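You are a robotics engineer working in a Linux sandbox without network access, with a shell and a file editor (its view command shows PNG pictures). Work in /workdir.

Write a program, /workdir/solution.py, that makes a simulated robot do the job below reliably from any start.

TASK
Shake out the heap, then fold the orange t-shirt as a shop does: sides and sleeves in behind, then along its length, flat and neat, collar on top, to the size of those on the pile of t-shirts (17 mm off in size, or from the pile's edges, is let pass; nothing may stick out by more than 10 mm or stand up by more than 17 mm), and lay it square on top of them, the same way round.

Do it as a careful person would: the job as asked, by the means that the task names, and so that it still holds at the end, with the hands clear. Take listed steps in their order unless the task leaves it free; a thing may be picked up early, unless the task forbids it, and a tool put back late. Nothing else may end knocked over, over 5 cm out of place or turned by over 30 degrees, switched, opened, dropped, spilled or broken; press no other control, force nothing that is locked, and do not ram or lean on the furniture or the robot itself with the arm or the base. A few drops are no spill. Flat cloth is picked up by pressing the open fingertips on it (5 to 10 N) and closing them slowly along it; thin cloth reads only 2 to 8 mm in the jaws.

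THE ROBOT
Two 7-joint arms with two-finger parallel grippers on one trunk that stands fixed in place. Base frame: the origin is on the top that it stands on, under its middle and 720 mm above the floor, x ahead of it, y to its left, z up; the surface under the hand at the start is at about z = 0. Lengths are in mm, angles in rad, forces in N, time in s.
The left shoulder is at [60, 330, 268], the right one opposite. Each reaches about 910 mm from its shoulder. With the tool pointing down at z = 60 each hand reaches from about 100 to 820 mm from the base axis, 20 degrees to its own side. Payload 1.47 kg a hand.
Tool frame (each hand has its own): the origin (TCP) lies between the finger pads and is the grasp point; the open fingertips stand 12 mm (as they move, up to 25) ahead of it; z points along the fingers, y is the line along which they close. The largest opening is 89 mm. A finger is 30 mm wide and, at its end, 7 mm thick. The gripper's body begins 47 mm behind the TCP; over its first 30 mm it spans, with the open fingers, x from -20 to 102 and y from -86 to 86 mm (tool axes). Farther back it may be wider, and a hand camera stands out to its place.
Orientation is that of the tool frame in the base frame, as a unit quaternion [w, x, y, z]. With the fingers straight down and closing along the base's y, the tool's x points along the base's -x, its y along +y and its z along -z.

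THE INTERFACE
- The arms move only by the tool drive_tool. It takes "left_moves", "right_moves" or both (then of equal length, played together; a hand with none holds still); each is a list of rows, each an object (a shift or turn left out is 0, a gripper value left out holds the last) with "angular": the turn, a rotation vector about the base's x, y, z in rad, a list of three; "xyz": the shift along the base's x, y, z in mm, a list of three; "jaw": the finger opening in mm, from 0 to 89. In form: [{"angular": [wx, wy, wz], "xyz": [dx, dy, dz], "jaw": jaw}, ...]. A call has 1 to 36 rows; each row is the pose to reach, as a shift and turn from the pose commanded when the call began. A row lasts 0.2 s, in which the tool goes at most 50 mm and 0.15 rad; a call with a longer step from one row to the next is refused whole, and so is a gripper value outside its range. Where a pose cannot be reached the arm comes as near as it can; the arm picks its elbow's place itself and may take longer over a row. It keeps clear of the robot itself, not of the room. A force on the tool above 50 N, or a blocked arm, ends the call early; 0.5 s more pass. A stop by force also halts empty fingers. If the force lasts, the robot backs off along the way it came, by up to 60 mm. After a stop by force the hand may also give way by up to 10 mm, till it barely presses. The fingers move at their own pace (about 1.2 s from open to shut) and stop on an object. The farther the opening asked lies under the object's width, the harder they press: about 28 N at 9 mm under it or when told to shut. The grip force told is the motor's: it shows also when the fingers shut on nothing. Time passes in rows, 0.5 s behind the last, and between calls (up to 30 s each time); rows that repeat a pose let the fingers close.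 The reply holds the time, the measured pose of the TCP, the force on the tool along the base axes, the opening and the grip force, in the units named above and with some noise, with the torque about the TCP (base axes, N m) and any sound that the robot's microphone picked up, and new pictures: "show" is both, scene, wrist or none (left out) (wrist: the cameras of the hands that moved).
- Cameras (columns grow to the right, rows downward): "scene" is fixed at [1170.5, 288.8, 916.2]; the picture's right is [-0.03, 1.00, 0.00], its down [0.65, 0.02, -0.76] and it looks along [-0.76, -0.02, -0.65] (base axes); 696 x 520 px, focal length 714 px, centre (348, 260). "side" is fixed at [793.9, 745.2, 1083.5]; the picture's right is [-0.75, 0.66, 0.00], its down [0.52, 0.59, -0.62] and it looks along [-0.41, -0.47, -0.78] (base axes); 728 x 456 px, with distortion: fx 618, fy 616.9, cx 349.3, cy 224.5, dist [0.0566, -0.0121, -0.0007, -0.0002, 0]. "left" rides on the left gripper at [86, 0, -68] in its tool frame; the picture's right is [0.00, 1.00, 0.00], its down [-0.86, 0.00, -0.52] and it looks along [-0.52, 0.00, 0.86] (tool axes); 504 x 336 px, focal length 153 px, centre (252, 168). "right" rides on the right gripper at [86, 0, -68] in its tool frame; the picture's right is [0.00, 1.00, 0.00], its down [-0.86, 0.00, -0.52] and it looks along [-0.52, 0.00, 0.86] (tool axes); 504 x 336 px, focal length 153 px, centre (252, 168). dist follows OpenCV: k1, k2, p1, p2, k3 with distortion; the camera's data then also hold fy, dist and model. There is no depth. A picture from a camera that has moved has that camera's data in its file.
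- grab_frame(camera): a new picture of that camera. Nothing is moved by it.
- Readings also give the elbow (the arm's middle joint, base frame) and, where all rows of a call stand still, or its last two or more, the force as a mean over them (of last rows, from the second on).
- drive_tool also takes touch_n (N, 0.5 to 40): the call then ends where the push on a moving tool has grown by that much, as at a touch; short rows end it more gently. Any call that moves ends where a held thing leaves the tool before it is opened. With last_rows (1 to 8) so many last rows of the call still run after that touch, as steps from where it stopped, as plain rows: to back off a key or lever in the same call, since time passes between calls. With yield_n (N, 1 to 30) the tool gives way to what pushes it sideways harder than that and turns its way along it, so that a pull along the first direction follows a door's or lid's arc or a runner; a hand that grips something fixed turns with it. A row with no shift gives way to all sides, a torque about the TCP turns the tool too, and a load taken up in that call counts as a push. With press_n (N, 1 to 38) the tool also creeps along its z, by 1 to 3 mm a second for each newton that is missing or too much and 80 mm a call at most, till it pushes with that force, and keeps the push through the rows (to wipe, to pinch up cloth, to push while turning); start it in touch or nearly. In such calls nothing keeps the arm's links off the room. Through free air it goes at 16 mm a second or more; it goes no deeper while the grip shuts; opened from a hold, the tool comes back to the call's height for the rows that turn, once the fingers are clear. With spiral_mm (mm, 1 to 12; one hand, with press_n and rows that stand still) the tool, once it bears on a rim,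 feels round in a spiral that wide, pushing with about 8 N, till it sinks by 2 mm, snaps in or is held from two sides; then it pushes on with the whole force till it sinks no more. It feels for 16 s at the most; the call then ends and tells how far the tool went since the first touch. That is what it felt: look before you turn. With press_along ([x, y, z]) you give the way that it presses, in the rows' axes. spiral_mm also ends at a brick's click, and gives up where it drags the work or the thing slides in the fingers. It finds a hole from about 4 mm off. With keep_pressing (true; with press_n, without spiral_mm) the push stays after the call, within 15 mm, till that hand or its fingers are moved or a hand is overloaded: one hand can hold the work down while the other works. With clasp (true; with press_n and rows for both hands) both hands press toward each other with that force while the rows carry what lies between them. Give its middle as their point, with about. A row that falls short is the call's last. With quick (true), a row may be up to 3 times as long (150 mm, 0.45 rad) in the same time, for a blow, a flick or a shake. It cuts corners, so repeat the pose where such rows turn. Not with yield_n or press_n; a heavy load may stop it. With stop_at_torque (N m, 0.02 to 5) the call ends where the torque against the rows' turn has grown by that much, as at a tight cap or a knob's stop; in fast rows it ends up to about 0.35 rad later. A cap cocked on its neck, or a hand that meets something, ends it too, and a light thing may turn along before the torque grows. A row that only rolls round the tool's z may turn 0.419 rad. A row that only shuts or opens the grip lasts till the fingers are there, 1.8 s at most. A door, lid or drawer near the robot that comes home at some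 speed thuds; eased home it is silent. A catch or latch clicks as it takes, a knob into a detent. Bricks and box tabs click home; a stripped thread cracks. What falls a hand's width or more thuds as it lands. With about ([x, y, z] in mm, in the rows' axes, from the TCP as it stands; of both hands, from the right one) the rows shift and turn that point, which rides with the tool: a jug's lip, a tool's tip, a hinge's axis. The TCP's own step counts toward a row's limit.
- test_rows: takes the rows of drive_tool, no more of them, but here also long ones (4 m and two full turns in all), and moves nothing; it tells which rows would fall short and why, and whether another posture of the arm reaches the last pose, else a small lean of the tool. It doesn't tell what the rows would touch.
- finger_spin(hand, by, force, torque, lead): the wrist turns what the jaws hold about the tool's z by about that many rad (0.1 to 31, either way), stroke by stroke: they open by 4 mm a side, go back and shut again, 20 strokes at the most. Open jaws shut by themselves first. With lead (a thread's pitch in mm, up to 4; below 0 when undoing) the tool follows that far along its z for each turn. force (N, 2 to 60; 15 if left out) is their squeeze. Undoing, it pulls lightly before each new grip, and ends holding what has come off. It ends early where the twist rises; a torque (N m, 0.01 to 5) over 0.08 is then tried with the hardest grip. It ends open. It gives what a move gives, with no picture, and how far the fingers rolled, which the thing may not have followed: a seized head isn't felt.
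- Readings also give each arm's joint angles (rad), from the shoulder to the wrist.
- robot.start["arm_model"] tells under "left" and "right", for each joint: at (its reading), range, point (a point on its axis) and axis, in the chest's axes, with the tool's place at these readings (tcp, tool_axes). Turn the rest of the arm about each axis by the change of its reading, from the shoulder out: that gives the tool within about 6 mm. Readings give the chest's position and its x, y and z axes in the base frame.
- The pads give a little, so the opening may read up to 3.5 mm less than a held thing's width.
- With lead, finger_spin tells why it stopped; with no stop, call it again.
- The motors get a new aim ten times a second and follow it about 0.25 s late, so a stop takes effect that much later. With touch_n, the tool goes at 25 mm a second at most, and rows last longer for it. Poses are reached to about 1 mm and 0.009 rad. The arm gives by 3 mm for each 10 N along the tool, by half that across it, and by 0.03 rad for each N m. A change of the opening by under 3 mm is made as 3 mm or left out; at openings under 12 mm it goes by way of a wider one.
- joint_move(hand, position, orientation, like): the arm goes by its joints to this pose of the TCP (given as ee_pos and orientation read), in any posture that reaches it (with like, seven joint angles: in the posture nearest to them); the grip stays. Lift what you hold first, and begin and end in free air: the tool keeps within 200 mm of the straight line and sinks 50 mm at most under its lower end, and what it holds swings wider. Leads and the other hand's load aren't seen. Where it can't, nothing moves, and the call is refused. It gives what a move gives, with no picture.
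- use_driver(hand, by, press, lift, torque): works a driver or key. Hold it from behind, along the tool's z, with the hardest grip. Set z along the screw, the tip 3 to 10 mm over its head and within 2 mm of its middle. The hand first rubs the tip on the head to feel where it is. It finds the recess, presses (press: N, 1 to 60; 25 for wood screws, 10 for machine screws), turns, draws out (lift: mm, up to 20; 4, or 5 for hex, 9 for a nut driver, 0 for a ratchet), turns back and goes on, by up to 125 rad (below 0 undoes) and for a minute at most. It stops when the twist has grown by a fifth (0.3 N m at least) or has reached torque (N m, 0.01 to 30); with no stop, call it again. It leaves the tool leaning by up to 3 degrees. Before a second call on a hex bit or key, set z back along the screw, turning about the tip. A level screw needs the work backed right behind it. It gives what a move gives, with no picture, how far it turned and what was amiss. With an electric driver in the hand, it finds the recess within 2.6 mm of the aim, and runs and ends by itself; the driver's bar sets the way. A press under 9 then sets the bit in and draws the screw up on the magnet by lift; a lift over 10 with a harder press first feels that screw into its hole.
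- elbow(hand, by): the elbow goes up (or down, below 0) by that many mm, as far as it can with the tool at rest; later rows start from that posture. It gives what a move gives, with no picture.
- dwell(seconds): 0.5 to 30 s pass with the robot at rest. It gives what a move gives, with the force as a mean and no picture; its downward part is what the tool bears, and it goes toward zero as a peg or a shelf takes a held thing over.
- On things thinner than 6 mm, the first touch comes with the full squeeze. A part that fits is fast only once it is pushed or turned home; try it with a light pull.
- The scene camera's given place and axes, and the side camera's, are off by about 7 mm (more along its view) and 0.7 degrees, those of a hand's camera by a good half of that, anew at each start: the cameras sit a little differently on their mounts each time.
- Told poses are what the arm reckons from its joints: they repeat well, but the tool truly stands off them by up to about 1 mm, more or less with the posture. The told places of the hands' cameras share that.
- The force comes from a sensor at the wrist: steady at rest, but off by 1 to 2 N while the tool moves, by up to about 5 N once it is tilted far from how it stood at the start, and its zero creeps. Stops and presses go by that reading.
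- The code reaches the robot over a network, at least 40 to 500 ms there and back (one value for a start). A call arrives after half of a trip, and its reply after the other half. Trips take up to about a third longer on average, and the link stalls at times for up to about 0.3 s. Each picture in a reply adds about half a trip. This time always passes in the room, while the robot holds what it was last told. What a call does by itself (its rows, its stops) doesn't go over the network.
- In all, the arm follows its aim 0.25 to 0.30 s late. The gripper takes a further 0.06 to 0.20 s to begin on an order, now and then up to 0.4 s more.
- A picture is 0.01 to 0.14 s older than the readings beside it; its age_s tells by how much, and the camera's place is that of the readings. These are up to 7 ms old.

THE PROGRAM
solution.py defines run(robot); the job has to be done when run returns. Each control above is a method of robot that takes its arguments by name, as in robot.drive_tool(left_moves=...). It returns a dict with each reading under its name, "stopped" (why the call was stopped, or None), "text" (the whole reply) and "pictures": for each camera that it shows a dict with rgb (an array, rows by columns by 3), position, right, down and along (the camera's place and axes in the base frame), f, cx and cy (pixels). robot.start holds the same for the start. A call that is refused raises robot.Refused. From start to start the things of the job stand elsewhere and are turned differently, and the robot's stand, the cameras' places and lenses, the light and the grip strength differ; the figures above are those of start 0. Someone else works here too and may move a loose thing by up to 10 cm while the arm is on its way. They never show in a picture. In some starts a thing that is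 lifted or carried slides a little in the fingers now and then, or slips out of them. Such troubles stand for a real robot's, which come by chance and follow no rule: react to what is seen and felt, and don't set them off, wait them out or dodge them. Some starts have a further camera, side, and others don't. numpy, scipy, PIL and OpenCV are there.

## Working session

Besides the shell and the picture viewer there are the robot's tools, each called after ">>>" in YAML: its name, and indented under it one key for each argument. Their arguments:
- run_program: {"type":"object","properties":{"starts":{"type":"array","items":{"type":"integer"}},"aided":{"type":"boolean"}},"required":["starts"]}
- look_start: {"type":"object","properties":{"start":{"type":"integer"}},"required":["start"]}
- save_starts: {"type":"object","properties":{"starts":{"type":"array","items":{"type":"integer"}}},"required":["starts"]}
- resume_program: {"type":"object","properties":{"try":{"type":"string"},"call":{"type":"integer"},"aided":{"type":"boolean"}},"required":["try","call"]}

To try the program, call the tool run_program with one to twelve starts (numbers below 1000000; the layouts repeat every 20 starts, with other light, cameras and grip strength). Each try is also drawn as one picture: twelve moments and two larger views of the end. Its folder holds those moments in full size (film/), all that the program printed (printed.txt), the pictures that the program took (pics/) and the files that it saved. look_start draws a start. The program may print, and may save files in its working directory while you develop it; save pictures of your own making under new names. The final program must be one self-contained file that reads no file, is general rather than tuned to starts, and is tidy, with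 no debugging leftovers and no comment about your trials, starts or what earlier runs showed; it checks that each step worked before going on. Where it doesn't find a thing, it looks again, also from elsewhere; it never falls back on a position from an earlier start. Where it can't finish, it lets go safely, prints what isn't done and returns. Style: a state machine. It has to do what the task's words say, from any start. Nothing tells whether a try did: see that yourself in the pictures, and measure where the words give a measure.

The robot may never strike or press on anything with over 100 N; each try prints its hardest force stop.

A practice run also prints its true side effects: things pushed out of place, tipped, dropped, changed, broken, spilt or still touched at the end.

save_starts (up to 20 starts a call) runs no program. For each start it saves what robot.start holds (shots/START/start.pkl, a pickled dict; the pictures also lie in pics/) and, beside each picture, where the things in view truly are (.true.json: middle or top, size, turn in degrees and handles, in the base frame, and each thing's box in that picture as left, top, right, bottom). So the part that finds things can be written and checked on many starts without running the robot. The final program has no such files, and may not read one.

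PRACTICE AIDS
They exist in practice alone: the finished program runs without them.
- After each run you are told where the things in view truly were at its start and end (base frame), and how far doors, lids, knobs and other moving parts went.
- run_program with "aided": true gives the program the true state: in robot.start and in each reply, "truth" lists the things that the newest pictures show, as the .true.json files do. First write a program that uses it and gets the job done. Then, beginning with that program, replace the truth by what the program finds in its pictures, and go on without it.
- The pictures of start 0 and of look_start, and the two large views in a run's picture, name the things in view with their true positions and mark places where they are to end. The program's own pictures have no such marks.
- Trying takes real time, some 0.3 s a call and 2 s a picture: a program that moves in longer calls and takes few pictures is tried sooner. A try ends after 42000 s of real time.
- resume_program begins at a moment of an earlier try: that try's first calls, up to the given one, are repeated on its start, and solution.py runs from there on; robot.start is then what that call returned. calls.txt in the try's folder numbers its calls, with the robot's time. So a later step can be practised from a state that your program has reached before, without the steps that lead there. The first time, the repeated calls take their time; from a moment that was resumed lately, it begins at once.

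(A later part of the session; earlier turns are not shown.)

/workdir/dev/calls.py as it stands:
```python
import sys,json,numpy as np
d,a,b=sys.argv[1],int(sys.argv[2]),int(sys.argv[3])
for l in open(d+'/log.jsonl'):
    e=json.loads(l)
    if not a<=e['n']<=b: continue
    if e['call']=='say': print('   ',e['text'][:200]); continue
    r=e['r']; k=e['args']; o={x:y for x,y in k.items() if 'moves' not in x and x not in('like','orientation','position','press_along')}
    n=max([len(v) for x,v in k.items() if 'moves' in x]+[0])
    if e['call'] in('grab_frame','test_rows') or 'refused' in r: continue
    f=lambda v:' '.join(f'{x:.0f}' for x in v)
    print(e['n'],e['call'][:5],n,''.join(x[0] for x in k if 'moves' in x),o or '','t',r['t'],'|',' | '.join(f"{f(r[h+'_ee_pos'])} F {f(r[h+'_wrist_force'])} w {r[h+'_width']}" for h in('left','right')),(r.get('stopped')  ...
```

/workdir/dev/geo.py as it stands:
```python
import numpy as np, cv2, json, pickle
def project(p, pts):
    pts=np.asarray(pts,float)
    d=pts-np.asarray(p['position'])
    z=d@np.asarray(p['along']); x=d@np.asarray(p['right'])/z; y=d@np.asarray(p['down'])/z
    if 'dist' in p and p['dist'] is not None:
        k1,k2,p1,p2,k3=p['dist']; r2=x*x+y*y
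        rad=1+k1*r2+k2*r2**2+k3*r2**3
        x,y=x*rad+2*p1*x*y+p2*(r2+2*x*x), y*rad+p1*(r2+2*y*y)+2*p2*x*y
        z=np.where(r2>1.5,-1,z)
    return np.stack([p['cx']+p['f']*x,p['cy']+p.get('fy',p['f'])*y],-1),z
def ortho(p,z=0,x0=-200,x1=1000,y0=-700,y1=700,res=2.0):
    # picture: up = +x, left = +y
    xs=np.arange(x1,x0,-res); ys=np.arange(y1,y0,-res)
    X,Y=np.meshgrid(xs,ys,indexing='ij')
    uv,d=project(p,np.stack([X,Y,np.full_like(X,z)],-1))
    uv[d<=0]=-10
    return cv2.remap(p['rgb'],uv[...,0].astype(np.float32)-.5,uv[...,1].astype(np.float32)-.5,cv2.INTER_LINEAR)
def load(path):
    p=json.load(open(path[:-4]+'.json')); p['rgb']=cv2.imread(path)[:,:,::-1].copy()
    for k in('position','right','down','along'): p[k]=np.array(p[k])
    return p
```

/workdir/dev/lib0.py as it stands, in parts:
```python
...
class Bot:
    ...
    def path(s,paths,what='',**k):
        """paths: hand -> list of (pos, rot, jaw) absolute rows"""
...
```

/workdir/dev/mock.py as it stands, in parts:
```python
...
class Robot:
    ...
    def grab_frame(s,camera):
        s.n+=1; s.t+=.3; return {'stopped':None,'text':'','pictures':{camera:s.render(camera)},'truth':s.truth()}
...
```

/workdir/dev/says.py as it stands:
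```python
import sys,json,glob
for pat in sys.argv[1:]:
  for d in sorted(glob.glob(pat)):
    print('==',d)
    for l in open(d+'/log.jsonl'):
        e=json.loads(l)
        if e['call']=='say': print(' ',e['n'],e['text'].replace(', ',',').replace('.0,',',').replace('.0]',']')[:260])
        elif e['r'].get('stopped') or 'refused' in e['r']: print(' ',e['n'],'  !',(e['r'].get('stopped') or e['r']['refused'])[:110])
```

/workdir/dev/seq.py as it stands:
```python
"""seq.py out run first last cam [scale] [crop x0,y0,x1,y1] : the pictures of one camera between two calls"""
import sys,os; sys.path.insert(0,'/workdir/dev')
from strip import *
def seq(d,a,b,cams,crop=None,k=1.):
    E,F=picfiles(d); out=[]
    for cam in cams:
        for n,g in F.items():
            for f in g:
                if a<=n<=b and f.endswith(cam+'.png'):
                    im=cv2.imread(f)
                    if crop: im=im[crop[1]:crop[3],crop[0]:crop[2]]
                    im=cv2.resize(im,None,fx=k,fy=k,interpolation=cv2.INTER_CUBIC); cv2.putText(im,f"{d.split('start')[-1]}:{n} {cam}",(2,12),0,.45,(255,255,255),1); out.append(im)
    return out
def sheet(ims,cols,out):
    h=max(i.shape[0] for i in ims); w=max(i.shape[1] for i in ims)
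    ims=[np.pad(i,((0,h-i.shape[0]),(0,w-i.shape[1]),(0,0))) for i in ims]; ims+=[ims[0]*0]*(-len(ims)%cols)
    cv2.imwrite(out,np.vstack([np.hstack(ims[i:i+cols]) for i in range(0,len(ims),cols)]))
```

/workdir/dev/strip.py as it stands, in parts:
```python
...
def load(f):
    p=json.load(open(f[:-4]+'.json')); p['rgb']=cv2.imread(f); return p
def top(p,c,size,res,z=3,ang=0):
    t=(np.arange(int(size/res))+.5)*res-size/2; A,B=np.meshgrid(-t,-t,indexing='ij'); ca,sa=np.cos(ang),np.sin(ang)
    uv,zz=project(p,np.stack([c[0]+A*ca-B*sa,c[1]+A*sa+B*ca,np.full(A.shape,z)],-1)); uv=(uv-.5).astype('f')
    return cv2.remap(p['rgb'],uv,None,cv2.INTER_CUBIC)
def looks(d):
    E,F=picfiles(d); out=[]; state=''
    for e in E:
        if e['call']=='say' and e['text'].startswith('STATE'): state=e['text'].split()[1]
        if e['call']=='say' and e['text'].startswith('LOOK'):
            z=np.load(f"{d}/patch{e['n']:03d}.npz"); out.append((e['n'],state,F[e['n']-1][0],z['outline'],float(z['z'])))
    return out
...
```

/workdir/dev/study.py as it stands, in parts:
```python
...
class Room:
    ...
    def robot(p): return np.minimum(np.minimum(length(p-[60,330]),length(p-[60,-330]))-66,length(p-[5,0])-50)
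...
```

View /workdir/view/b.png

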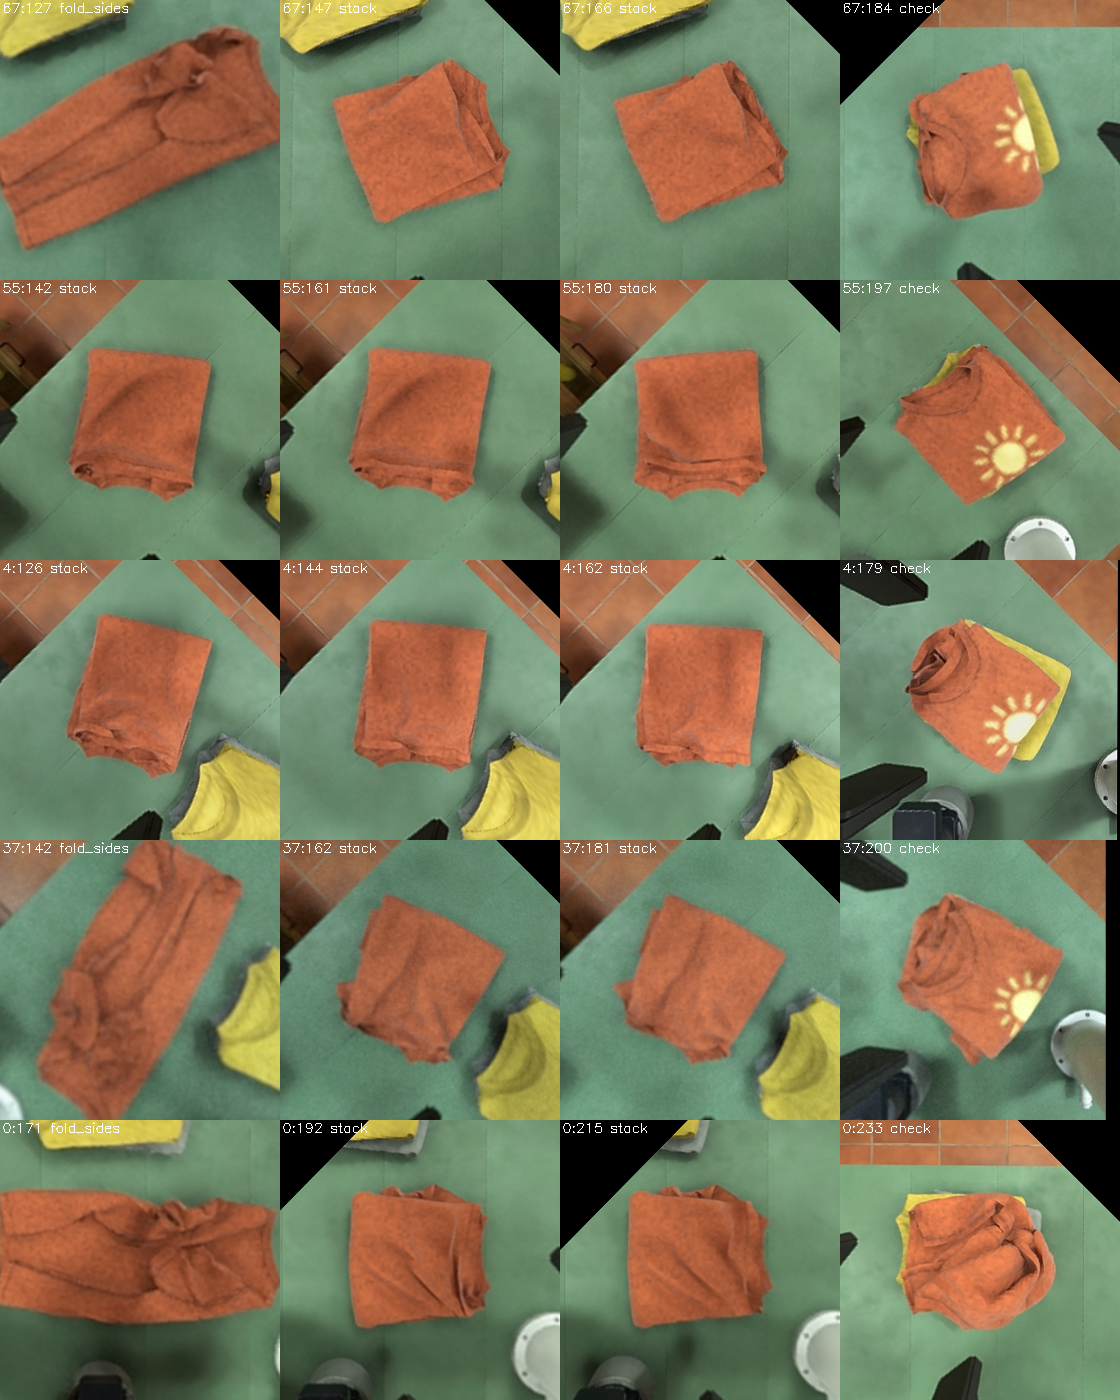

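```bash
cd /workdir; python3 dev/calls.py runs/013_start55 145 192 | cut -c1-190 | grep -v -E "joint|square_up|LOOK|TRUE"; python3 dev/calls.py runs/013_start62 141 170 | cut -c1-190 | grep -v -E "joint|square_up|LOOK|TRUE"; python3 - <<'EOF'
import sys; sys.path.insert(0,'/workdir/dev')
from seq import *
ims=[]
for s,a,b in((55,188,193),(51,124,128),(49,125,129),(62,166,170)):
    d=f'runs/013_start{s}'
    x=seq(d,a,b,['left','right'],(130,90,374,336),1.25); y=seq(d,a,b,['scene'])
    print(s,len(x),len(y)); ims+=x[:4]+[cv2.resize(i,None,fx=.59,fy=.59)[:307,50:355] for i in y[:1]]
sheet(ims,5,'view/a.png')
EOF
```

```text
147 drive 8 lr  t 381.3 | 332 181 32 F -3 3 10 w 55.0 | 303 38 28 F -0 0 2 w 53.8 
148 drive 3 r {'press_n': 7.0} t 382.5 | 332 181 31 F -5 3 12 w 56.0 | 303 39 28 F -2 -2 7 w 54.1 
149 drive 3 l {'press_n': 7.0} t 383.7 | 332 180 32 F -1 0 1 w 54.4 | 303 39 28 F -2 -2 7 w 54.1 
150 drive 3 l {'press_n': 7.0} t 384.9 | 332 180 32 F 0 -0 1 w 54.4 | 303 39 28 F -2 -2 7 w 54.1 
151 drive 3 l {'press_n': 7.0} t 386.2 | 332 180 31 F 0 -0 1 w 54.4 | 303 39 28 F -2 -2 7 w 54.1 
152 drive 3 l {'press_n': 7.0} t 387.4 | 332 180 31 F 0 -1 1 w 54.4 | 303 39 28 F -2 -2 7 w 54.1 
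    JAWS [54.4, 54.1]
    SETBACK stack the fingertips find nothing to press on
153 drive 4 lr  t 389.1 | 332 181 195 F -0 -0 -1 w 54.4 | 303 39 191 F -1 0 0 w 53.8 
    STATE stack t 389.1 real 6961
156 drive 1 lr  t 397.2 | 275 -193 233 F -0 -0 -0 w 89.0 | 424 -259 469 F -0 -0 0 w 88.3 
    PLAN 8/2 lr  from [[365.0, 168.0], [334.0, 36.0]] to [[288.0, -126.0], [391.0, -214.0]] lean/pitch [[0.25, -0.23, -0.62, -0.25], [0.13, 0.13, -0.6, 0.24]]
166 drive 8 lr  t 420.7 | 337 181 32 F -0 -0 -0 w 60.2 | 305 40 28 F -0 -0 2 w 59.5 
167 drive 3 lr {'press_n': 7.0} t 422.1 | 338 180 31 F 0 -1 1 w 60.2 | 304 40 27 F -1 -2 7 w 60.5 
168 drive 3 l {'press_n': 7.0} t 423.3 | 337 181 29 F -3 -0 5 w 60.8 | 304 40 27 F -2 -2 7 w 60.5 
169 drive 10 lr {'touch_n': 22} t 424.6 | 339 180 31 F 2 -1 3 w 30.1 | 307 40 31 F 0 0 6 w 30.7 stopped in row 3 (left hand): the force on the tool changed by as much
170 drive 8 lr  t 427.0 | 360 175 48 F -0 -0 -1 w 4.8 | 328 33 47 F -0 0 0 w 4.5 
171 drive 15 lr  t 430.7 | 340 180 164 F -0 -1 -0 w 60.2 | 307 39 158 F 0 0 0 w 60.5 
    JAWS [60.2, 60.5]
    SETBACK stack the fingers did not catch the cloth
172 drive 1 lr  t 431.6 | 340 180 193 F -0 -0 -0 w 60.2 | 307 39 187 F -0 0 0 w 60.5 
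    STATE stack t 431.6 real 7365
175 drive 1 lr  t 439.4 | 274 -194 234 F -0 -0 -0 w 89.0 | 424 -259 469 F -0 -0 0 w 89.0 
    PLAN 8/6 lr  from [[345.0, 179.0], [348.0, 41.0]] to [[283.0, -130.0], [384.0, -223.0]] lean/pitch [[0.15, -0.24, -0.62, -0.24], [0.27, 0.24, -0.59, 0.22]]
185 drive 9 lr  t 460.1 | 313 177 28 F -0 -1 0 w 65.9 | 316 32 34 F -1 0 -0 w 65.9 
186 drive 3 lr {'press_n': 7.0} t 461.3 | 314 176 26 F -2 -1 5 w 66.9 | 315 31 31 F -4 -2 10 w 67.2 
187 drive 10 lr {'touch_n': 22} t 462.6 | 318 174 29 F 0 0 10 w 38.1 | 318 30 31 F 1 -1 3 w 33.3 stopped in row 3 (right hand): the force on the tool changed by as muc
188 drive 8 lr  t 464.8 | 337 181 48 F 0 -2 -1 w 6.7 | 343 34 46 F -0 1 -0 w 6.4 
    JAWS [6.7, 6.4]
191 drive 35 lr {'show': 'both'} t 472.7 | 289 -116 74 F -1 -1 3 w 6.7 | 397 -216 74 F -1 2 8 w 6.4 
    RELEASE jaws [6.7, 6.4]
192 drive 19 lr  t 477.2 | 320 -80 208 F -1 -0 -0 w 28.2 | 429 -184 209 F 0 1 0 w 27.5 
    STATE check t 477.2 real 7933
143 drive 9 lr  t 371.8 | 352 -282 31 F 0 1 1 w 54.0 | 498 -267 31 F -0 0 2 w 54.0 
144 drive 3 lr {'press_n': 7.0} t 373.1 | 352 -284 30 F 0 0 5 w 54.3 | 498 -268 30 F -2 -1 6 w 54.3 
145 drive 3 l {'press_n': 7.0} t 374.4 | 353 -284 30 F 0 -0 6 w 54.3 | 498 -268 30 F -2 -1 6 w 54.3 
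146 drive 10 lr {'touch_n': 22} t 378.2 | 348 -258 48 F 0 0 0 w 5.5 | 494 -244 50 F 0 -0 0 w 4.4 
147 drive 14 lr  t 381.7 | 352 -278 158 F 0 0 0 w 54.3 | 496 -265 160 F 0 0 -0 w 54.0 
    JAWS [54.3, 54.0]
    SETBACK stack the fingers did not catch the cloth
148 drive 1 lr  t 383.4 | 352 -278 189 F 0 0 0 w 54.3 | 497 -265 191 F 0 -0 0 w 54.0 
    STATE stack t 383.4 real 6982
152 drive 1 lr  t 392.2 | 424 260 468 F 0 0 0 w 88.7 | 641 -9 233 F 1 1 0 w 88.7 
    PLAN 11/5 lr  from [[351.0, -241.0], [486.0, -231.0]] to [[593.0, 64.0], [727.0, 82.0]] lean/pitch [[0.18, -0.21, -0.35, -0.25], [-0.2, -0.22, 0.31, -0.25]]
164 drive 9 lr  t 418.2 | 349 -271 31 F 0 0 0 w 60.0 | 495 -259 32 F 1 0 0 w 60.0 
165 drive 3 lr {'press_n': 7.0} t 419.4 | 350 -273 29 F 1 -0 5 w 60.4 | 496 -261 29 F -2 -2 7 w 60.8 
166 drive 10 lr {'touch_n': 22} t 422.6 | 345 -246 47 F 0 0 0 w 7.6 | 491 -234 49 F 0 0 0 w 6.1 
    JAWS [7.6, 6.1]
169 drive 30 lr {'show': 'both'} t 429.9 | 585 71 75 F 0 -0 1 w 6.5 | 719 78 80 F 0 -0 5 w 5.5 
    RELEASE jaws [6.5, 5.5]
170 drive 16 lr  t 434.8 | 582 110 204 F -0 0 0 w 27.6 | 715 118 205 F 2 3 0 w 27.9 
    STATE check t 434.8 real 7621
55 4 1
51 4 1
49 4 1
62 4 1
```

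View /workdir/view/a.png

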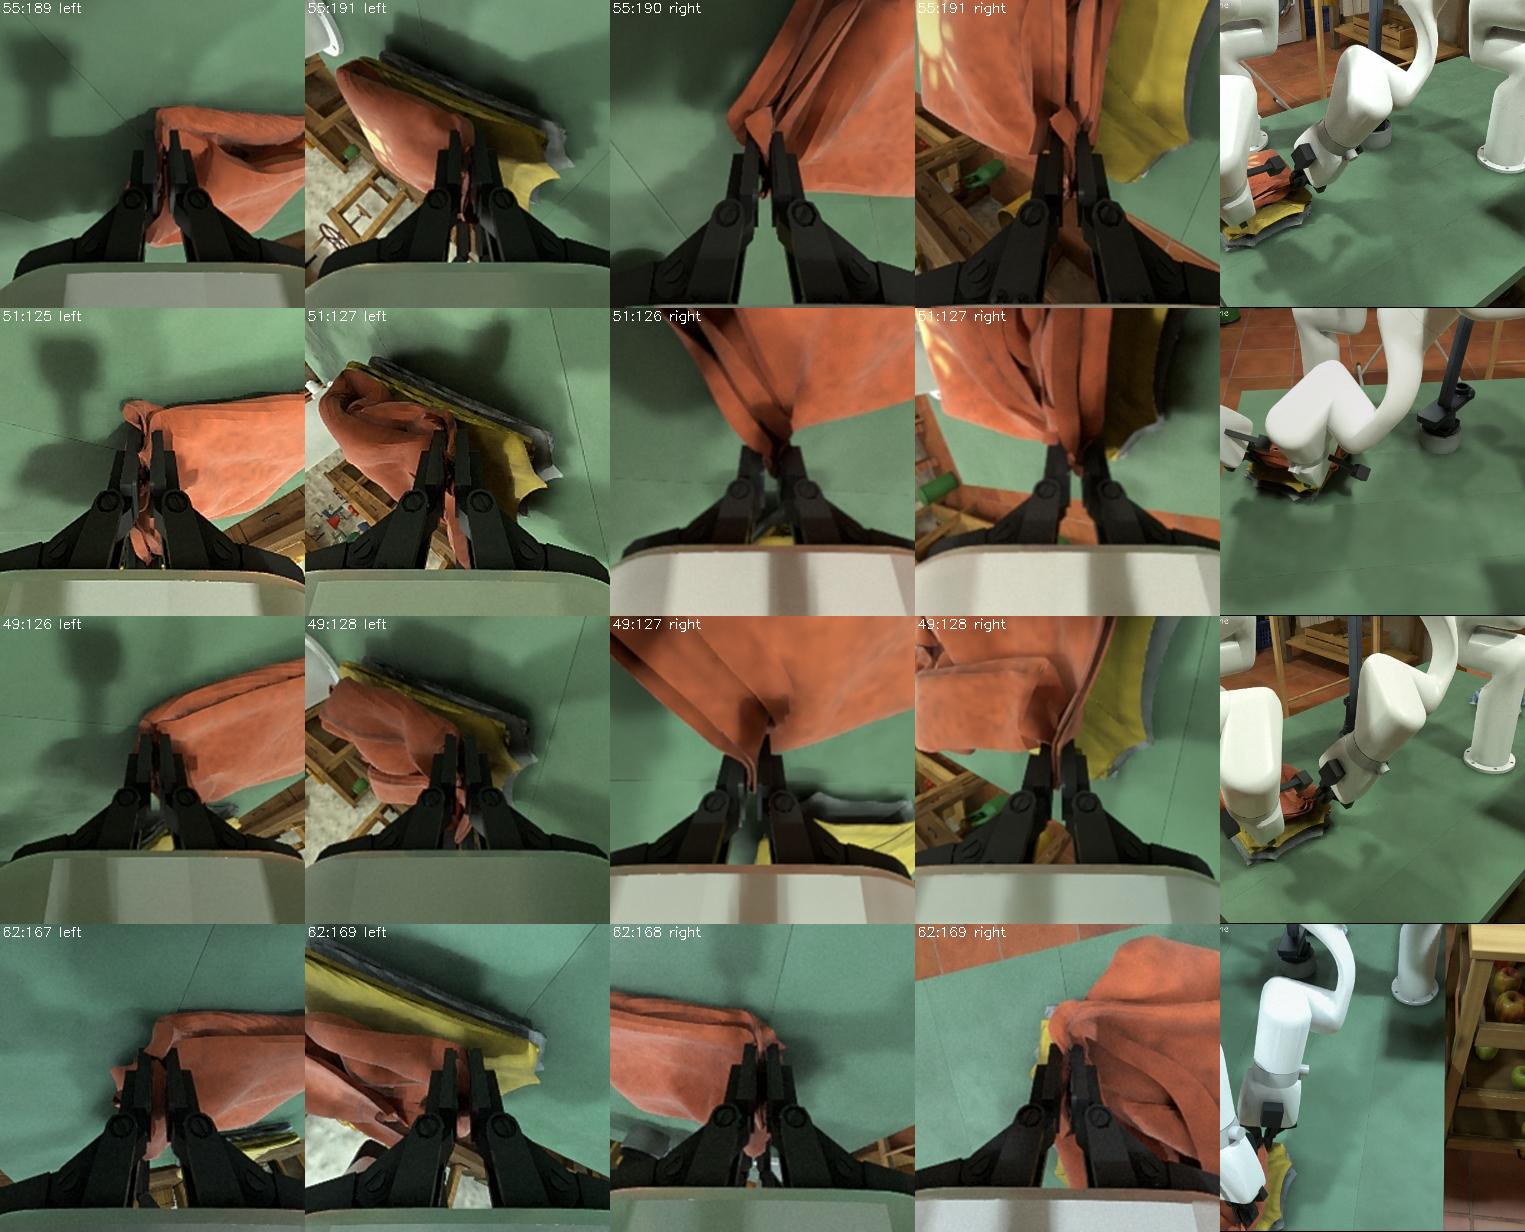

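```bash
cd /workdir; cp solution.py dev/sol013.py; cp -r src src_v013; cat > solution.py <<'EOF'
import time, os
def run(robot):
    print('cwd', os.getcwd(), 'wall', time.time(), 'keys', sorted(robot.start))
    for _ in range(10):
        robot.grab_frame(camera='left')
    print('wall', time.time())
EOF
head -30 runs/013_start49/calls.txt | cut -c1-150
```

```text
1 1.2 s drive_tool
2 6.4 s joint_move
3 11.5 s joint_move
4 11.5 s grab_frame
5 11.7 s grab_frame
6 15.6 s joint_move
7 19.4 s joint_move
8 19.5 s grab_frame
9 19.7 s grab_frame
10 22.8 s joint_move
11 25.9 s joint_move
12 25.9 s grab_frame
13 26.1 s grab_frame
14 28.1 s joint_move
15 30.1 s joint_move
16 30.2 s grab_frame
17 30.3 s grab_frame
18 33.5 s joint_move
19 33.6 s grab_frame
20 33.9 s grab_frame
21 38.3 s joint_move
22 39.8 s joint_move
23 39.9 s grab_frame
24 40.1 s grab_frame
25 46.2 s joint_move
26 48.7 s joint_move
27 48.8 s grab_frame
28 49.1 s grab_frame
29 51.5 s drive_tool
30 52.7 s drive_tool
```

>>> resume_program:
  try: "013_start49"
  call: 8

```text
start 49: the program ran to its end; ended at 20 s after 10 calls; force stops 0; side effects: none; picture: runs/014_start49/film.png
truly, at the start (base frame, mm): orange t-shirt middle [485.0, 63.0, 32.0], its own corners (two of the hem, then the upper outer ends) [[427.0, 9.0, 1.0], [477.0, 62.0, 1.0], [587.0, 20.0, 1.0], [393.0, 86.0, 1.0]], the middle of its top edge [563.0, 101.0, 5.0], 21% lying open; folded yellow t-shirt middle [270.0, -174.0, 31.0], turned -50.0 degrees; folded grey t-shirt middle [286.0, -177.0, 10.0], turned -53.0 degrees; apple middle [387.0, 538.0, 79.0], turned 13.0 degrees
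truly, at the end (base frame, mm): orange t-shirt middle [485.0, 63.0, 32.0], its own corners (two of the hem, then the upper outer ends) [[427.0, 9.0, 1.0], [477.0, 62.0, 1.0], [587.0, 20.0, 1.0], [393.0, 86.0, 1.0]], the middle of its top edge [563.0, 101.0, 5.0], 21% lying open
cwd /workdir/runs/014_start49 wall 1798740242.430978 keys ['arm_model', 'chest axes', 'chest position', 'left_ee_pos', 'left_elbow', 'left_gripper_force', 'left_joint angles', 'left_orientation', 'left_torque', 'left_width', 'left_wrist_force', 'pictures', 'right_ee_pos', 'right_elbow', 'right_gripper_force', 'right_joint angles', 'right_orientation', 'right_torque', 'right_width', 'right_wrist_force', 'stopped', 't', 'taken', 'text']
wall 1798740251.1510758
```

>>> resume_program:
  try: "013_start62"
  call: 8

```text
start 62: the program ran to its end; ended at 19 s after 10 calls; force stops 0; side effects: none; picture: runs/015_start62/film.png
truly, at the start (base frame, mm): orange t-shirt middle [658.0, 272.0, 32.0], its own corners (two of the hem, then the upper outer ends) [[683.0, 196.0, 1.0], [656.0, 264.0, 1.0], [741.0, 345.0, 1.0], [598.0, 199.0, 1.0]], the middle of its top edge [658.0, 359.0, 5.0], 21% lying open; apple middle [193.0, 554.0, 79.0], turned 58.0 degrees; apple middle [189.0, 653.0, 78.0], turned -37.0 degrees; folded yellow t-shirt middle [664.0, 16.0, 31.0], turned 2.0 degrees; apple middle [97.0, 554.0, 76.0], turned -161.0 degrees; folded grey t-shirt middle [670.0, 26.0, 10.0], turned -1.0 degrees; apple middle [97.0, 652.0, 78.0], turned 14.0 degrees; apple middle [192.0, 751.0, 76.0], turned -171.0 degrees; apple middle [2.0, 553.0, 79.0], turned 145.0 degrees
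truly, at the end (base frame, mm): orange t-shirt middle [658.0, 272.0, 32.0], its own corners (two of the hem, then the upper outer ends) [[683.0, 196.0, 1.0], [656.0, 264.0, 1.0], [741.0, 345.0, 1.0], [598.0, 199.0, 1.0]], the middle of its top edge [658.0, 359.0, 5.0], 21% lying open
cwd /workdir/runs/015_start62 wall 1798740379.8208394 keys ['arm_model', 'chest axes', 'chest position', 'left_ee_pos', 'left_elbow', 'left_gripper_force', 'left_joint angles', 'left_orientation', 'left_torque', 'left_width', 'left_wrist_force', 'pictures', 'right_ee_pos', 'right_elbow', 'right_gripper_force', 'right_joint angles', 'right_orientation', 'right_torque', 'right_width', 'right_wrist_force', 'stopped', 't', 'taken', 'text']
wall 1798740393.0335207
```

>>> resume_program:
  try: "013_start49"
  call: 8

```text
start 49: the program ran to its end; ended at 20 s after 10 calls; force stops 0; side effects: none; picture: runs/016_start49/film.png
truly, at the start (base frame, mm): orange t-shirt middle [485.0, 63.0, 32.0], its own corners (two of the hem, then the upper outer ends) [[427.0, 9.0, 1.0], [477.0, 62.0, 1.0], [587.0, 20.0, 1.0], [393.0, 86.0, 1.0]], the middle of its top edge [563.0, 101.0, 5.0], 21% lying open; folded yellow t-shirt middle [270.0, -174.0, 31.0], turned -50.0 degrees; folded grey t-shirt middle [286.0, -177.0, 10.0], turned -53.0 degrees; apple middle [387.0, 538.0, 79.0], turned 13.0 degrees
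truly, at the end (base frame, mm): orange t-shirt middle [485.0, 63.0, 32.0], its own corners (two of the hem, then the upper outer ends) [[427.0, 9.0, 1.0], [477.0, 62.0, 1.0], [587.0, 20.0, 1.0], [393.0, 86.0, 1.0]], the middle of its top edge [563.0, 101.0, 5.0], 21% lying open
cwd /workdir/runs/016_start49 wall 1798740434.3156917 keys ['arm_model', 'chest axes', 'chest position', 'left_ee_pos', 'left_elbow', 'left_gripper_force', 'left_joint angles', 'left_orientation', 'left_torque', 'left_width', 'left_wrist_force', 'pictures', 'right_ee_pos', 'right_elbow', 'right_gripper_force', 'right_joint angles', 'right_orientation', 'right_torque', 'right_width', 'right_wrist_force', 'stopped', 't', 'taken', 'text']
wall 1798740443.1711965
```

```bash
cd /workdir; for s in 62 67 87 51 55 48 25 26 30 39; do echo -n "$s: "; python3 dev/says.py runs/012_start$s | grep -E "STACK end|TRUE stacked|TRUE packet" | cut -c1-130 | tr '\n' ' '; echo; done; python3 - <<'EOF'
import sys; sys.path.insert(0,'/workdir/dev')
from strip import *
from seq import sheet
ims=[]
for s in (62,67,87,51,55,48,25,26,30,39):
    d=f'runs/012_start{s}'; L=looks(d); pick=[l for l in L if l[1]=='stack'][:1]+[l for l in L if l[1]=='check'][:1]
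    if len(pick)<2: continue
    for n,state,f,o,z in pick:
        c=(o.min(0)+o.max(0))/2; im=top(load(f),c,330,1.1,z); cv2.putText(im,f"{s}:{n} {state}",(2,12),0,.45,(255,255,255),1); ims.append(im)
sheet(ims,6,'view/a.png')
EOF
```

```text
62:   137 TRUE packet [[77,46,15],[93,-30,5],[-9,31,20],[-11,-20,13],[105,-15,2]] top 46.0 open 0.28   137 STACK end -1 lean 0.45   170 TRUE stacked [[57,38,46],[38,-116,15],[18,15,60],[36,-57,43],[116,-10,42]] top 77.0 open 0.31 
67: 
87:   137 TRUE packet [[83,43,16],[77,-30,14],[53,86,6],[0,33,8],[110,-23,3]] top 45.0 open 0.28   137 STACK end -1 lean 0.45   167 TRUE stacked [[63,37,43],[60,-51,45],[42,-32,61],[64,-105,45],[121,22,41]] top 83.0 open 0.31   178 TRUE stacked [[63,37,43],[60,-51,45],[42,-32,61],[64,-105,45],[121,22,41]] top 83.0 open 0.31   189 TRUE stacked [[63,37,43],[60,-51,45],[42,-32,61],[64,-105,45],[121,22,41]] top 83.0 open 0.31   200 TRUE stacked [[63,37,43],[60,-51,45],[42,-32,61],[64,-105,45],[121,22,41]] top 83.0 open 0.31   211 TRUE stacked [[63,37,43],[60,-51,45],[42,-32,61],[64,-105,45],[121,22,41]] top 83.0 open 0.31   222 TRUE stacked [[63,37,43],[60,-51,45],[42,-32,61],[64,-105,45],[121,22,41]] top 83.0 open 0.31 
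51:   144 TRUE packet [[74,43,15],[79,-37,24],[1,19,24],[8,13,18],[106,-17,2]] top 41.0 open 0.29   144 STACK end -1 lean 0.45   173 TRUE stacked [[57,43,45],[41,-44,57],[26,-4,54],[20,-9,52],[115,10,43]] top 81.0 open 0.3 
55: 
48: 
25: 
26:   143 TRUE packet [[46,17,12],[41,-27,15],[-6,16,14],[10,-39,18],[108,36,2]] top 41.0 open 0.29   143 STACK end 1 lean 0.45   152 TRUE packet [[47,17,12],[41,-28,15],[-6,16,14],[10,-39,18],[109,35,2]] top 41.0 open 0.29   152 STACK end 1 lean 0.45   190 TRUE stacked [[17,160,2],[147,44,27],[-60,28,43],[-77,-37,89],[44,-102,52]] top 110.0 open 0.31 
30: 
39:   138 TRUE packet [[60,49,9],[64,-66,10],[41,59,15],[3,-24,14],[109,-11,2]] top 64.0 open 0.3   138 STACK end -1 lean 0.45   167 TRUE stacked [[30,106,36],[46,-55,52],[21,42,52],[47,-51,53],[111,39,42]] top 76.0 open 0.31 
```

View /workdir/view/a.png

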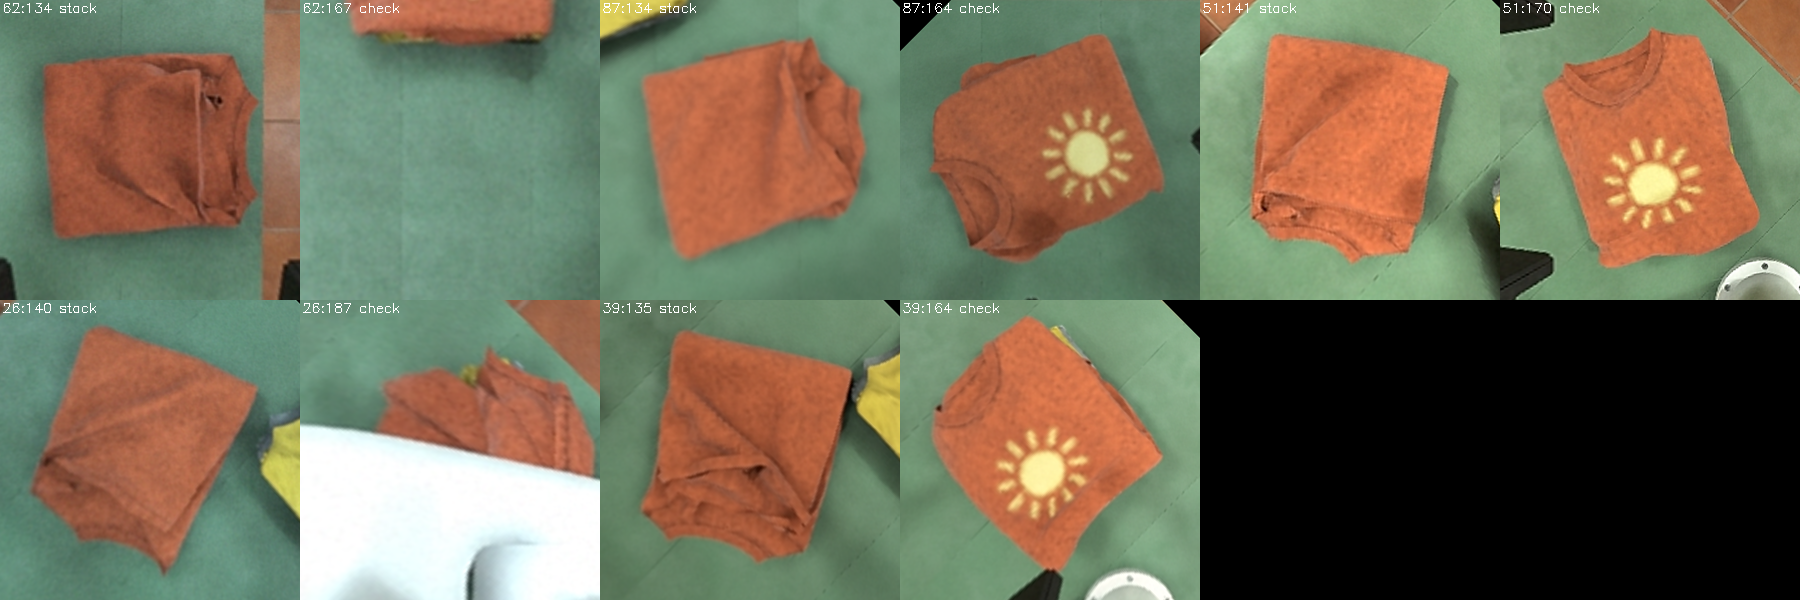

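```bash
cd /workdir; grep -n "def packet_grips" -A32 src_v012/g_paths.py; grep -n "PACKET" src_v012/g_paths.py | head -5; python3 - <<'EOF'
import json
L=json.load(open('/workdir/dev/layouts.json'))
for k,v in L.items(): print(k,{a:(b if not isinstance(b,float) else round(b,2)) for a,b in v.items()})
EOF
sed -n 1,40p dev/study.py
```

```text
131:def packet_grips(size, end=-1):
132-    """Where the packet is taken at its front (1) or back (-1) end, in its frame, and the way in from there."""
133-    return [[end * size[0] / 2, side * (size[1] / 2 - 28)] for side in SIDES], np.pi * (end > 0)
134-
135-
136-class Places:
137-    """Rates the places on the table where the shirt might lie, as frames at the middle of its hem."""
138-
139-    def __init__(self, planner):
140-        self.planner, self.folding = planner, None
141-        x, y, angle = np.meshgrid(np.arange(160, 560, 15.0), np.arange(-330, 331, 15.0), np.radians(np.arange(0, 360, 6.0)))
142-        self.all = Frame(np.stack([x.ravel(), y.ravel()], 1), angle.ravel())
143-
144-    def _intrusions(self, places, points):
145-        """How far these points of the shirt lie on the pile, beyond the table, and against the robot."""
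146-        feet = [(arm.shoulder[:2], 66) for arm in self.planner.arms.values()] + [(np.array([5.0, 0.0]), 50)]
147-        ahead, left, worst = places.ahead, places.left, -np.inf
148-        for a, b in points:
149-            at = places.origin + a * ahead + b * left
150-            robot = np.max([radius - length(at - centre) for centre, radius in feet], 0)
151-            worst = np.maximum(worst, [-self.planner.pile.distance(at), self.planner.room.table.distance(at), robot])
152-        return worst
153-
154-    def _shortlist(self, reach, parts, count):
155-        """The places at which the parts (points, room that they need, weights) lie best; and what they cost."""
156-        places = Frame(self.all.origin - reach / 2 * self.all.ahead, self.all.angle)
157-        cost = sum(np.array(weights) @ np.maximum(self._intrusions(places, points) + room, 0) for points, room, weights in parts)
158-        chosen, crowded = [], cost.copy()
159-        for _ in range(count):
160-            chosen.append(np.argmin(crowded))
161-            apart = np.hypot(length(self.all.origin - self.all.origin[chosen[-1]]), 200 * wrap(places.angle - places.angle[chosen[-1]]))
162-            crowded += 25 * np.exp(-(apart / 40) ** 2) + 1e3 * (apart == 0)
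163-        return Frame(places.origin[chosen], places.angle[chosen]), cost[chosen]
40:TAKE_PACKET = Pinch(50, 12, 30, 0, 0.25)
45:DROP_PACKET = Pinch(40, 0, 30, 0, 0.45, 20)
125:        jobs.append(hang_tracks(TAKE_PACKET, DROP_PACKET, [packet.world(grip) for grip in order], [packet.angle + inward] * len(order),
127:                                pile.angle + inward, packet.size[0] - TAKE_PACKET.depth, 10, PILE_TOP, way))
0 {'corner': [607.0, 417.0], 'ang': 0.01, 'pile': [435.0, -16.0], 'pyaw': -2.0, 'grey': [445.0, -5.0], 'gyaw': -5.0, 'heap': [413.0, 303.0], 'own': [[420.0, 224.0, 1.0], [410.0, 296.0, 1.0], [511.0, 355.0, 1.0], [338.0, 246.0, 1.0]], 'neck': [434.0, 387.0, 5.0]}
1 {'corner': [725.0, -1.0], 'ang': -0.8, 'pile': [268.0, -135.0], 'pyaw': -57.0, 'grey': [282.0, -138.0], 'gyaw': -59.0, 'heap': [534.0, 1.0], 'own': [[481.0, -58.0, 1.0], [526.0, -1.0, 1.0], [638.0, -34.0, 1.0], [440.0, 16.0, 1.0]], 'neck': [609.0, 44.0, 5.0]}
2 {'corner': [819.0, 416.0], 'ang': -0.01, 'pile': [664.0, 16.0], 'pyaw': 2.0, 'grey': [670.0, 26.0], 'gyaw': -1.0, 'heap': [658.0, 272.0], 'own': [[683.0, 196.0, 1.0], [656.0, 264.0, 1.0], [741.0, 345.0, 1.0], [598.0, 199.0, 1.0]], 'neck': [658.0, 359.0, 5.0]}
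3 {'corner': [608.0, 412.0], 'ang': 0.0, 'pile': [405.0, 4.0], 'pyaw': 0.0, 'grey': [414.0, 14.0], 'gyaw': -2.0, 'heap': [400.0, 286.0], 'own': [[406.0, 207.0, 1.0], [396.0, 279.0, 1.0], [497.0, 338.0, 1.0], [324.0, 229.0, 1.0]], 'neck': [420.0, 370.0, 5.0]}
4 {'corner': [650.0, 69.0], 'ang': -0.79, 'pile': [220.0, -87.0], 'pyaw': -24.0, 'grey': [231.0, -79.0], 'gyaw': -26.0, 'heap': [443.0, 93.0], 'own': [[381.0, 44.0, 1.0], [436.0, 92.0, 1.0], [541.0, 41.0, 1.0], [354.0, 125.0, 1.0]], 'neck': [525.0, 123.0, 5.0]}
5 {'corner': [795.0, -64.0], 'ang': -0.79, 'pile': [368.0, -212.0], 'pyaw': -37.0, 'grey': [378.0, -204.0], 'gyaw': -39.0, 'heap': [548.0, -10.0], 'own': [[510.0, -79.0, 1.0], [542.0, -13.0, 1.0], [658.0, -20.0, 1.0], [454.0, -15.0, 1.0]], 'neck': [612.0, 49.0, 5.0]}
6 {'corner': [648.0, 3.0], 'ang': -0.78, 'pile': [244.0, -190.0], 'pyaw': -53.0, 'grey': [261.0, -194.0], 'gyaw': -55.0, 'heap': [412.0, 58.0], 'own': [[366.0, -7.0, 1.0], [405.0, 55.0, 1.0], [520.0, 35.0, 1.0], [317.0, 62.0, 1.0]], 'neck': [482.0, 109.0, 5.0]}
7 {'corner': [812.0, 408.0], 'ang': 0.0, 'pile': [612.0, 12.0], 'pyaw': 20.0, 'grey': [614.0, 25.0], 'gyaw': 18.0, 'heap': [668.0, 273.0], 'own': [[681.0, 195.0, 1.0], [666.0, 266.0, 1.0], [761.0, 333.0, 1.0], [598.0, 210.0, 1.0]], 'neck': [682.0, 359.0, 5.0]}
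8 {'corner': [720.0, -2.0], 'ang': -0.79, 'pile': [276.0, -172.0], 'pyaw': -12.0, 'grey': [287.0, -167.0], 'gyaw': -15.0, 'heap': [519.0, 0.0], 'own': [[472.0, -64.0, 1.0], [512.0, -3.0, 1.0], [627.0, -25.0, 1.0], [425.0, 7.0, 1.0]], 'neck': [590.0, 50.0, 5.0]}
9 {'corner': [728.0, 1.0], 'ang': -0.79, 'pile': [270.0, -174.0], 'pyaw': -50.0, 'grey': [286.0, -177.0], 'gyaw': -53.0, 'heap': [485.0, 63.0], 'own': [[427.0, 9.0, 1.0], [477.0, 62.0, 1.0], [587.0, 20.0, 1.0], [393.0, 86.0, 1.0]], 'neck': [563.0, 101.0, 5.0]}
10 {'corner': [726.0, 5.0], 'ang': -0.78, 'pile': [287.0, -195.0], 'pyaw': -47.0, 'grey': [302.0, -196.0], 'gyaw': -50.0, 'heap': [516.0, 28.0], 'own': [[466.0, -34.0, 1.0], [508.0, 26.0, 1.0], [622.0, -1.0, 1.0], [421.0, 39.0, 1.0]], 'neck': [588.0, 75.0, 5.0]}
11 {'corner': [723.0, 3.0], 'ang': -0.79, 'pile': [269.0, -192.0], 'pyaw': -74.0, 'grey': [277.0, -194.0], 'gyaw': -76.0, 'heap': [450.0, 73.0], 'own': [[392.0, 19.0, 1.0], [443.0, 71.0, 1.0], [551.0, 27.0, 1.0], [359.0, 98.0, 1.0]], 'neck': [530.0, 108.0, 5.0]}
12 {'corner': [724.0, 2.0], 'ang': -0.79, 'pile': [278.0, -159.0], 'pyaw': -68.0, 'grey': [285.0, -160.0], 'gyaw': -71.0, 'heap': [526.0, -9.0], 'own': [[477.0, -72.0, 1.0], [519.0, -12.0, 1.0], [633.0, -38.0, 1.0], [432.0, 1.0, 1.0]], 'neck': [599.0, 38.0, 5.0]}
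13 {'corner': [664.0, -465.0], 'ang': -1.57, 'pile': [268.0, -253.0], 'pyaw': -87.0, 'grey': [281.0, -259.0], 'gyaw': -89.0, 'heap': [532.0, -255.0], 'own': [[454.0, -270.0, 1.0], [525.0, -253.0, 1.0], [593.0, -347.0, 1.0], [468.0, -186.0, 1.0]], 'neck': [618.0, -268.0, 5.0]}
14 {'corner': [650.0, -0.0], 'ang': -0.79, 'pile': [225.0, -164.0], 'pyaw': -39.0, 'grey': [237.0, -157.0], 'gyaw': -42.0, 'heap': [459.0, 12.0], 'own': [[392.0, -29.0, 1.0], [452.0, 12.0, 1.0], [550.0, -51.0, 1.0], [374.0, 54.0, 1.0]], 'neck': [544.0, 32.0, 5.0]}
15 {'corner': [726.0, -0.0], 'ang': -0.79, 'pile': [302.0, -214.0], 'pyaw': -45.0, 'grey': [315.0, -213.0], 'gyaw': -47.0, 'heap': [445.0, 65.0], 'own': [[399.0, 1.0, 1.0], [438.0, 62.0, 1.0], [553.0, 42.0, 1.0], [351.0, 71.0, 1.0]], 'neck': [515.0, 117.0, 5.0]}
16 {'corner': [728.0, 2.0], 'ang': -0.79, 'pile': [265.0, -213.0], 'pyaw': -35.0, 'grey': [274.0, -203.0], 'gyaw': -38.0, 'heap': [543.0, 19.0], 'own': [[492.0, -42.0, 1.0], [536.0, 17.0, 1.0], [649.0, -12.0, 1.0], [449.0, 32.0, 1.0]], 'neck': [617.0, 65.0, 5.0]}
17 {'corner': [652.0, 2.0], 'ang': -0.79, 'pile': [200.0, -139.0], 'pyaw': -28.0, 'grey': [210.0, -129.0], 'gyaw': -31.0, 'heap': [447.0, 31.0], 'own': [[400.0, -33.0, 1.0], [440.0, 28.0, 1.0], [555.0, 5.0, 1.0], [353.0, 38.0, 1.0]], 'neck': [519.0, 81.0, 5.0]}
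18 {'corner': [794.0, -64.0], 'ang': -0.79, 'pile': [382.0, -213.0], 'pyaw': -40.0, 'grey': [394.0, -206.0], 'gyaw': -42.0, 'heap': [595.0, -60.0], 'own': [[553.0, -128.0, 1.0], [588.0, -64.0, 1.0], [704.0, -76.0, 1.0], [501.0, -61.0, 1.0]], 'neck': [662.0, -4.0, 5.0]}
19 {'corner': [792.0, -66.0], 'ang': -0.79, 'pile': [318.0, -224.0], 'pyaw': -51.0, 'grey': [334.0, -228.0], 'gyaw': -53.0, 'heap': [581.0, -48.0], 'own': [[517.0, -95.0, 1.0], [573.0, -49.0, 1.0], [676.0, -103.0, 1.0], [492.0, -14.0, 1.0]], 'neck': [663.0, -21.0, 5.0]}
import sys; sys.path.insert(0,'dev')
from env import *; exec(source('abc'))
class Room:
    def __init__(s,l):
        s.F=Frame(np.array(l['corner']),l['ang'])
        s.table=Box(s.F.world([-800,-400]),l['ang'],np.array([1600,800.]))
        s.rack=Box(s.F.world([-520-400,400]),l['ang'],np.array([800,800.]))
    def furniture_distance(s,p): return s.rack.distance(p)
W,L,FW=318,440,189
def world(o,ang,a,b): return o+np.asarray(a)[...,None]*direction(ang)+np.asarray(b)[...,None]*left_of(direction(ang))
def lay(o,ang):
    return [track(key(world(o,ang,L+15,s*145),L,ang,free=1),key(world(o,ang,15,s*145),3,ang,free=1)) for s in(1,-1)]
def side(o,ang,s):
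    out=[]
    for a,b in((20,148),(365,205)):
        h=b-94
        out.append(track(key(world(o,ang,a,s*b),60,ang+np.pi/2),key(world(o,ang,a,s*b),3,ang+np.pi/2),key(world(o,ang,a,s*94),h*.8,ang+np.pi/2),key(world(o,ang,a,s*(94-h)),10,ang+np.pi/2)))
    return out
def half(o,ang,D):
    return [track(key(world(o,ang,12,s*70),3,ang),key(world(o,ang,12-D,s*70),15,ang),key(world(o,ang,L/2-D,s*70),190,ang,free=1),key(world(o,ang,L-25-D,s*70),20,ang,free=1)) for s in(1,-1)]
def packet(o,ang,D,pile):
    t=wrap(pile.angle-(ang+np.pi)); e=ang+t
    return [track(key(world(o,ang,L-20-D,s*70),3,ang),key(world(o,ang,L/2-D,s*70),230,ang,free=1),key(pile.world([-115,-s*70]),290,e,free=1),key(pile.world([100,-s*70]),50,e,free=1)) for s in(1,-1)]
def cloth_cost(o,ang,room,pile):
    def pts(A,B): 
        a,b=np.meshgrid(A,B); return world(o[:,None],ang[:,None],a.ravel(),b.ravel())
    def robot(p): return np.minimum(np.minimum(length(p-[60,330]),length(p-[60,-330]))-66,length(p-[5,0])-50)
    strip=pts(np.linspace(0,L,16),[-94,-30,30,94]); flap=pts(np.linspace(0,L-20,16),[-159,159]); sl=pts([300,360,420],[-225,225]); gr=np.concatenate([pts([20],[-148,148]),pts([365],[-200,200])],1)
    m=lambda x:np.maximum(x,0).max(1)
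    hard=m(5-pile.distance(strip))+m(room.table.distance(strip)+10)+m(5-robot(np.concatenate([strip,flap,gr],1)))+m(room.table.distance(gr)+8)+m(25-pile.distance(gr))
    soft=.25*m(-pile.distance(flap))+.25*m(room.table.distance(flap))+.15*m(-pile.distance(sl))+.15*m(room.table.distance(sl))+.2*m(-robot(sl))
    return hard,soft

def why(P,plan):
    out=[]; B={}
    for h,q,f in zip(plan.hands,plan.postures,plan.turns):
        arm=P.arms[h]; b=arm.balls(q); B[h]=b; mv=arm.ball_link>=2; c,r,fi=b[:,mv],arm.radii[mv],arm.is_finger[mv]; bot=c[...,2]-r
        g=dict(joint=arm.joint_room(q)-6,self=arm.self_gap(b)-15,post=ball_gap(c,r,*P.post)-12,room=np.maximum(P.room.furniture_distance(c)-r-10,bot-FURNITURE_TOP)[:,arm.ball_link[mv]>2].min(-1))
        gap=np.maximum(P.pile.distance(c)-r,bot-P.pile.top); g['pile']=np.where(fi,4*gap+40,2*gap-4).min(-1); g['table']=np.where(fi,np.inf,2*bot-4).min(-1)
        for k,v in g.items():
```

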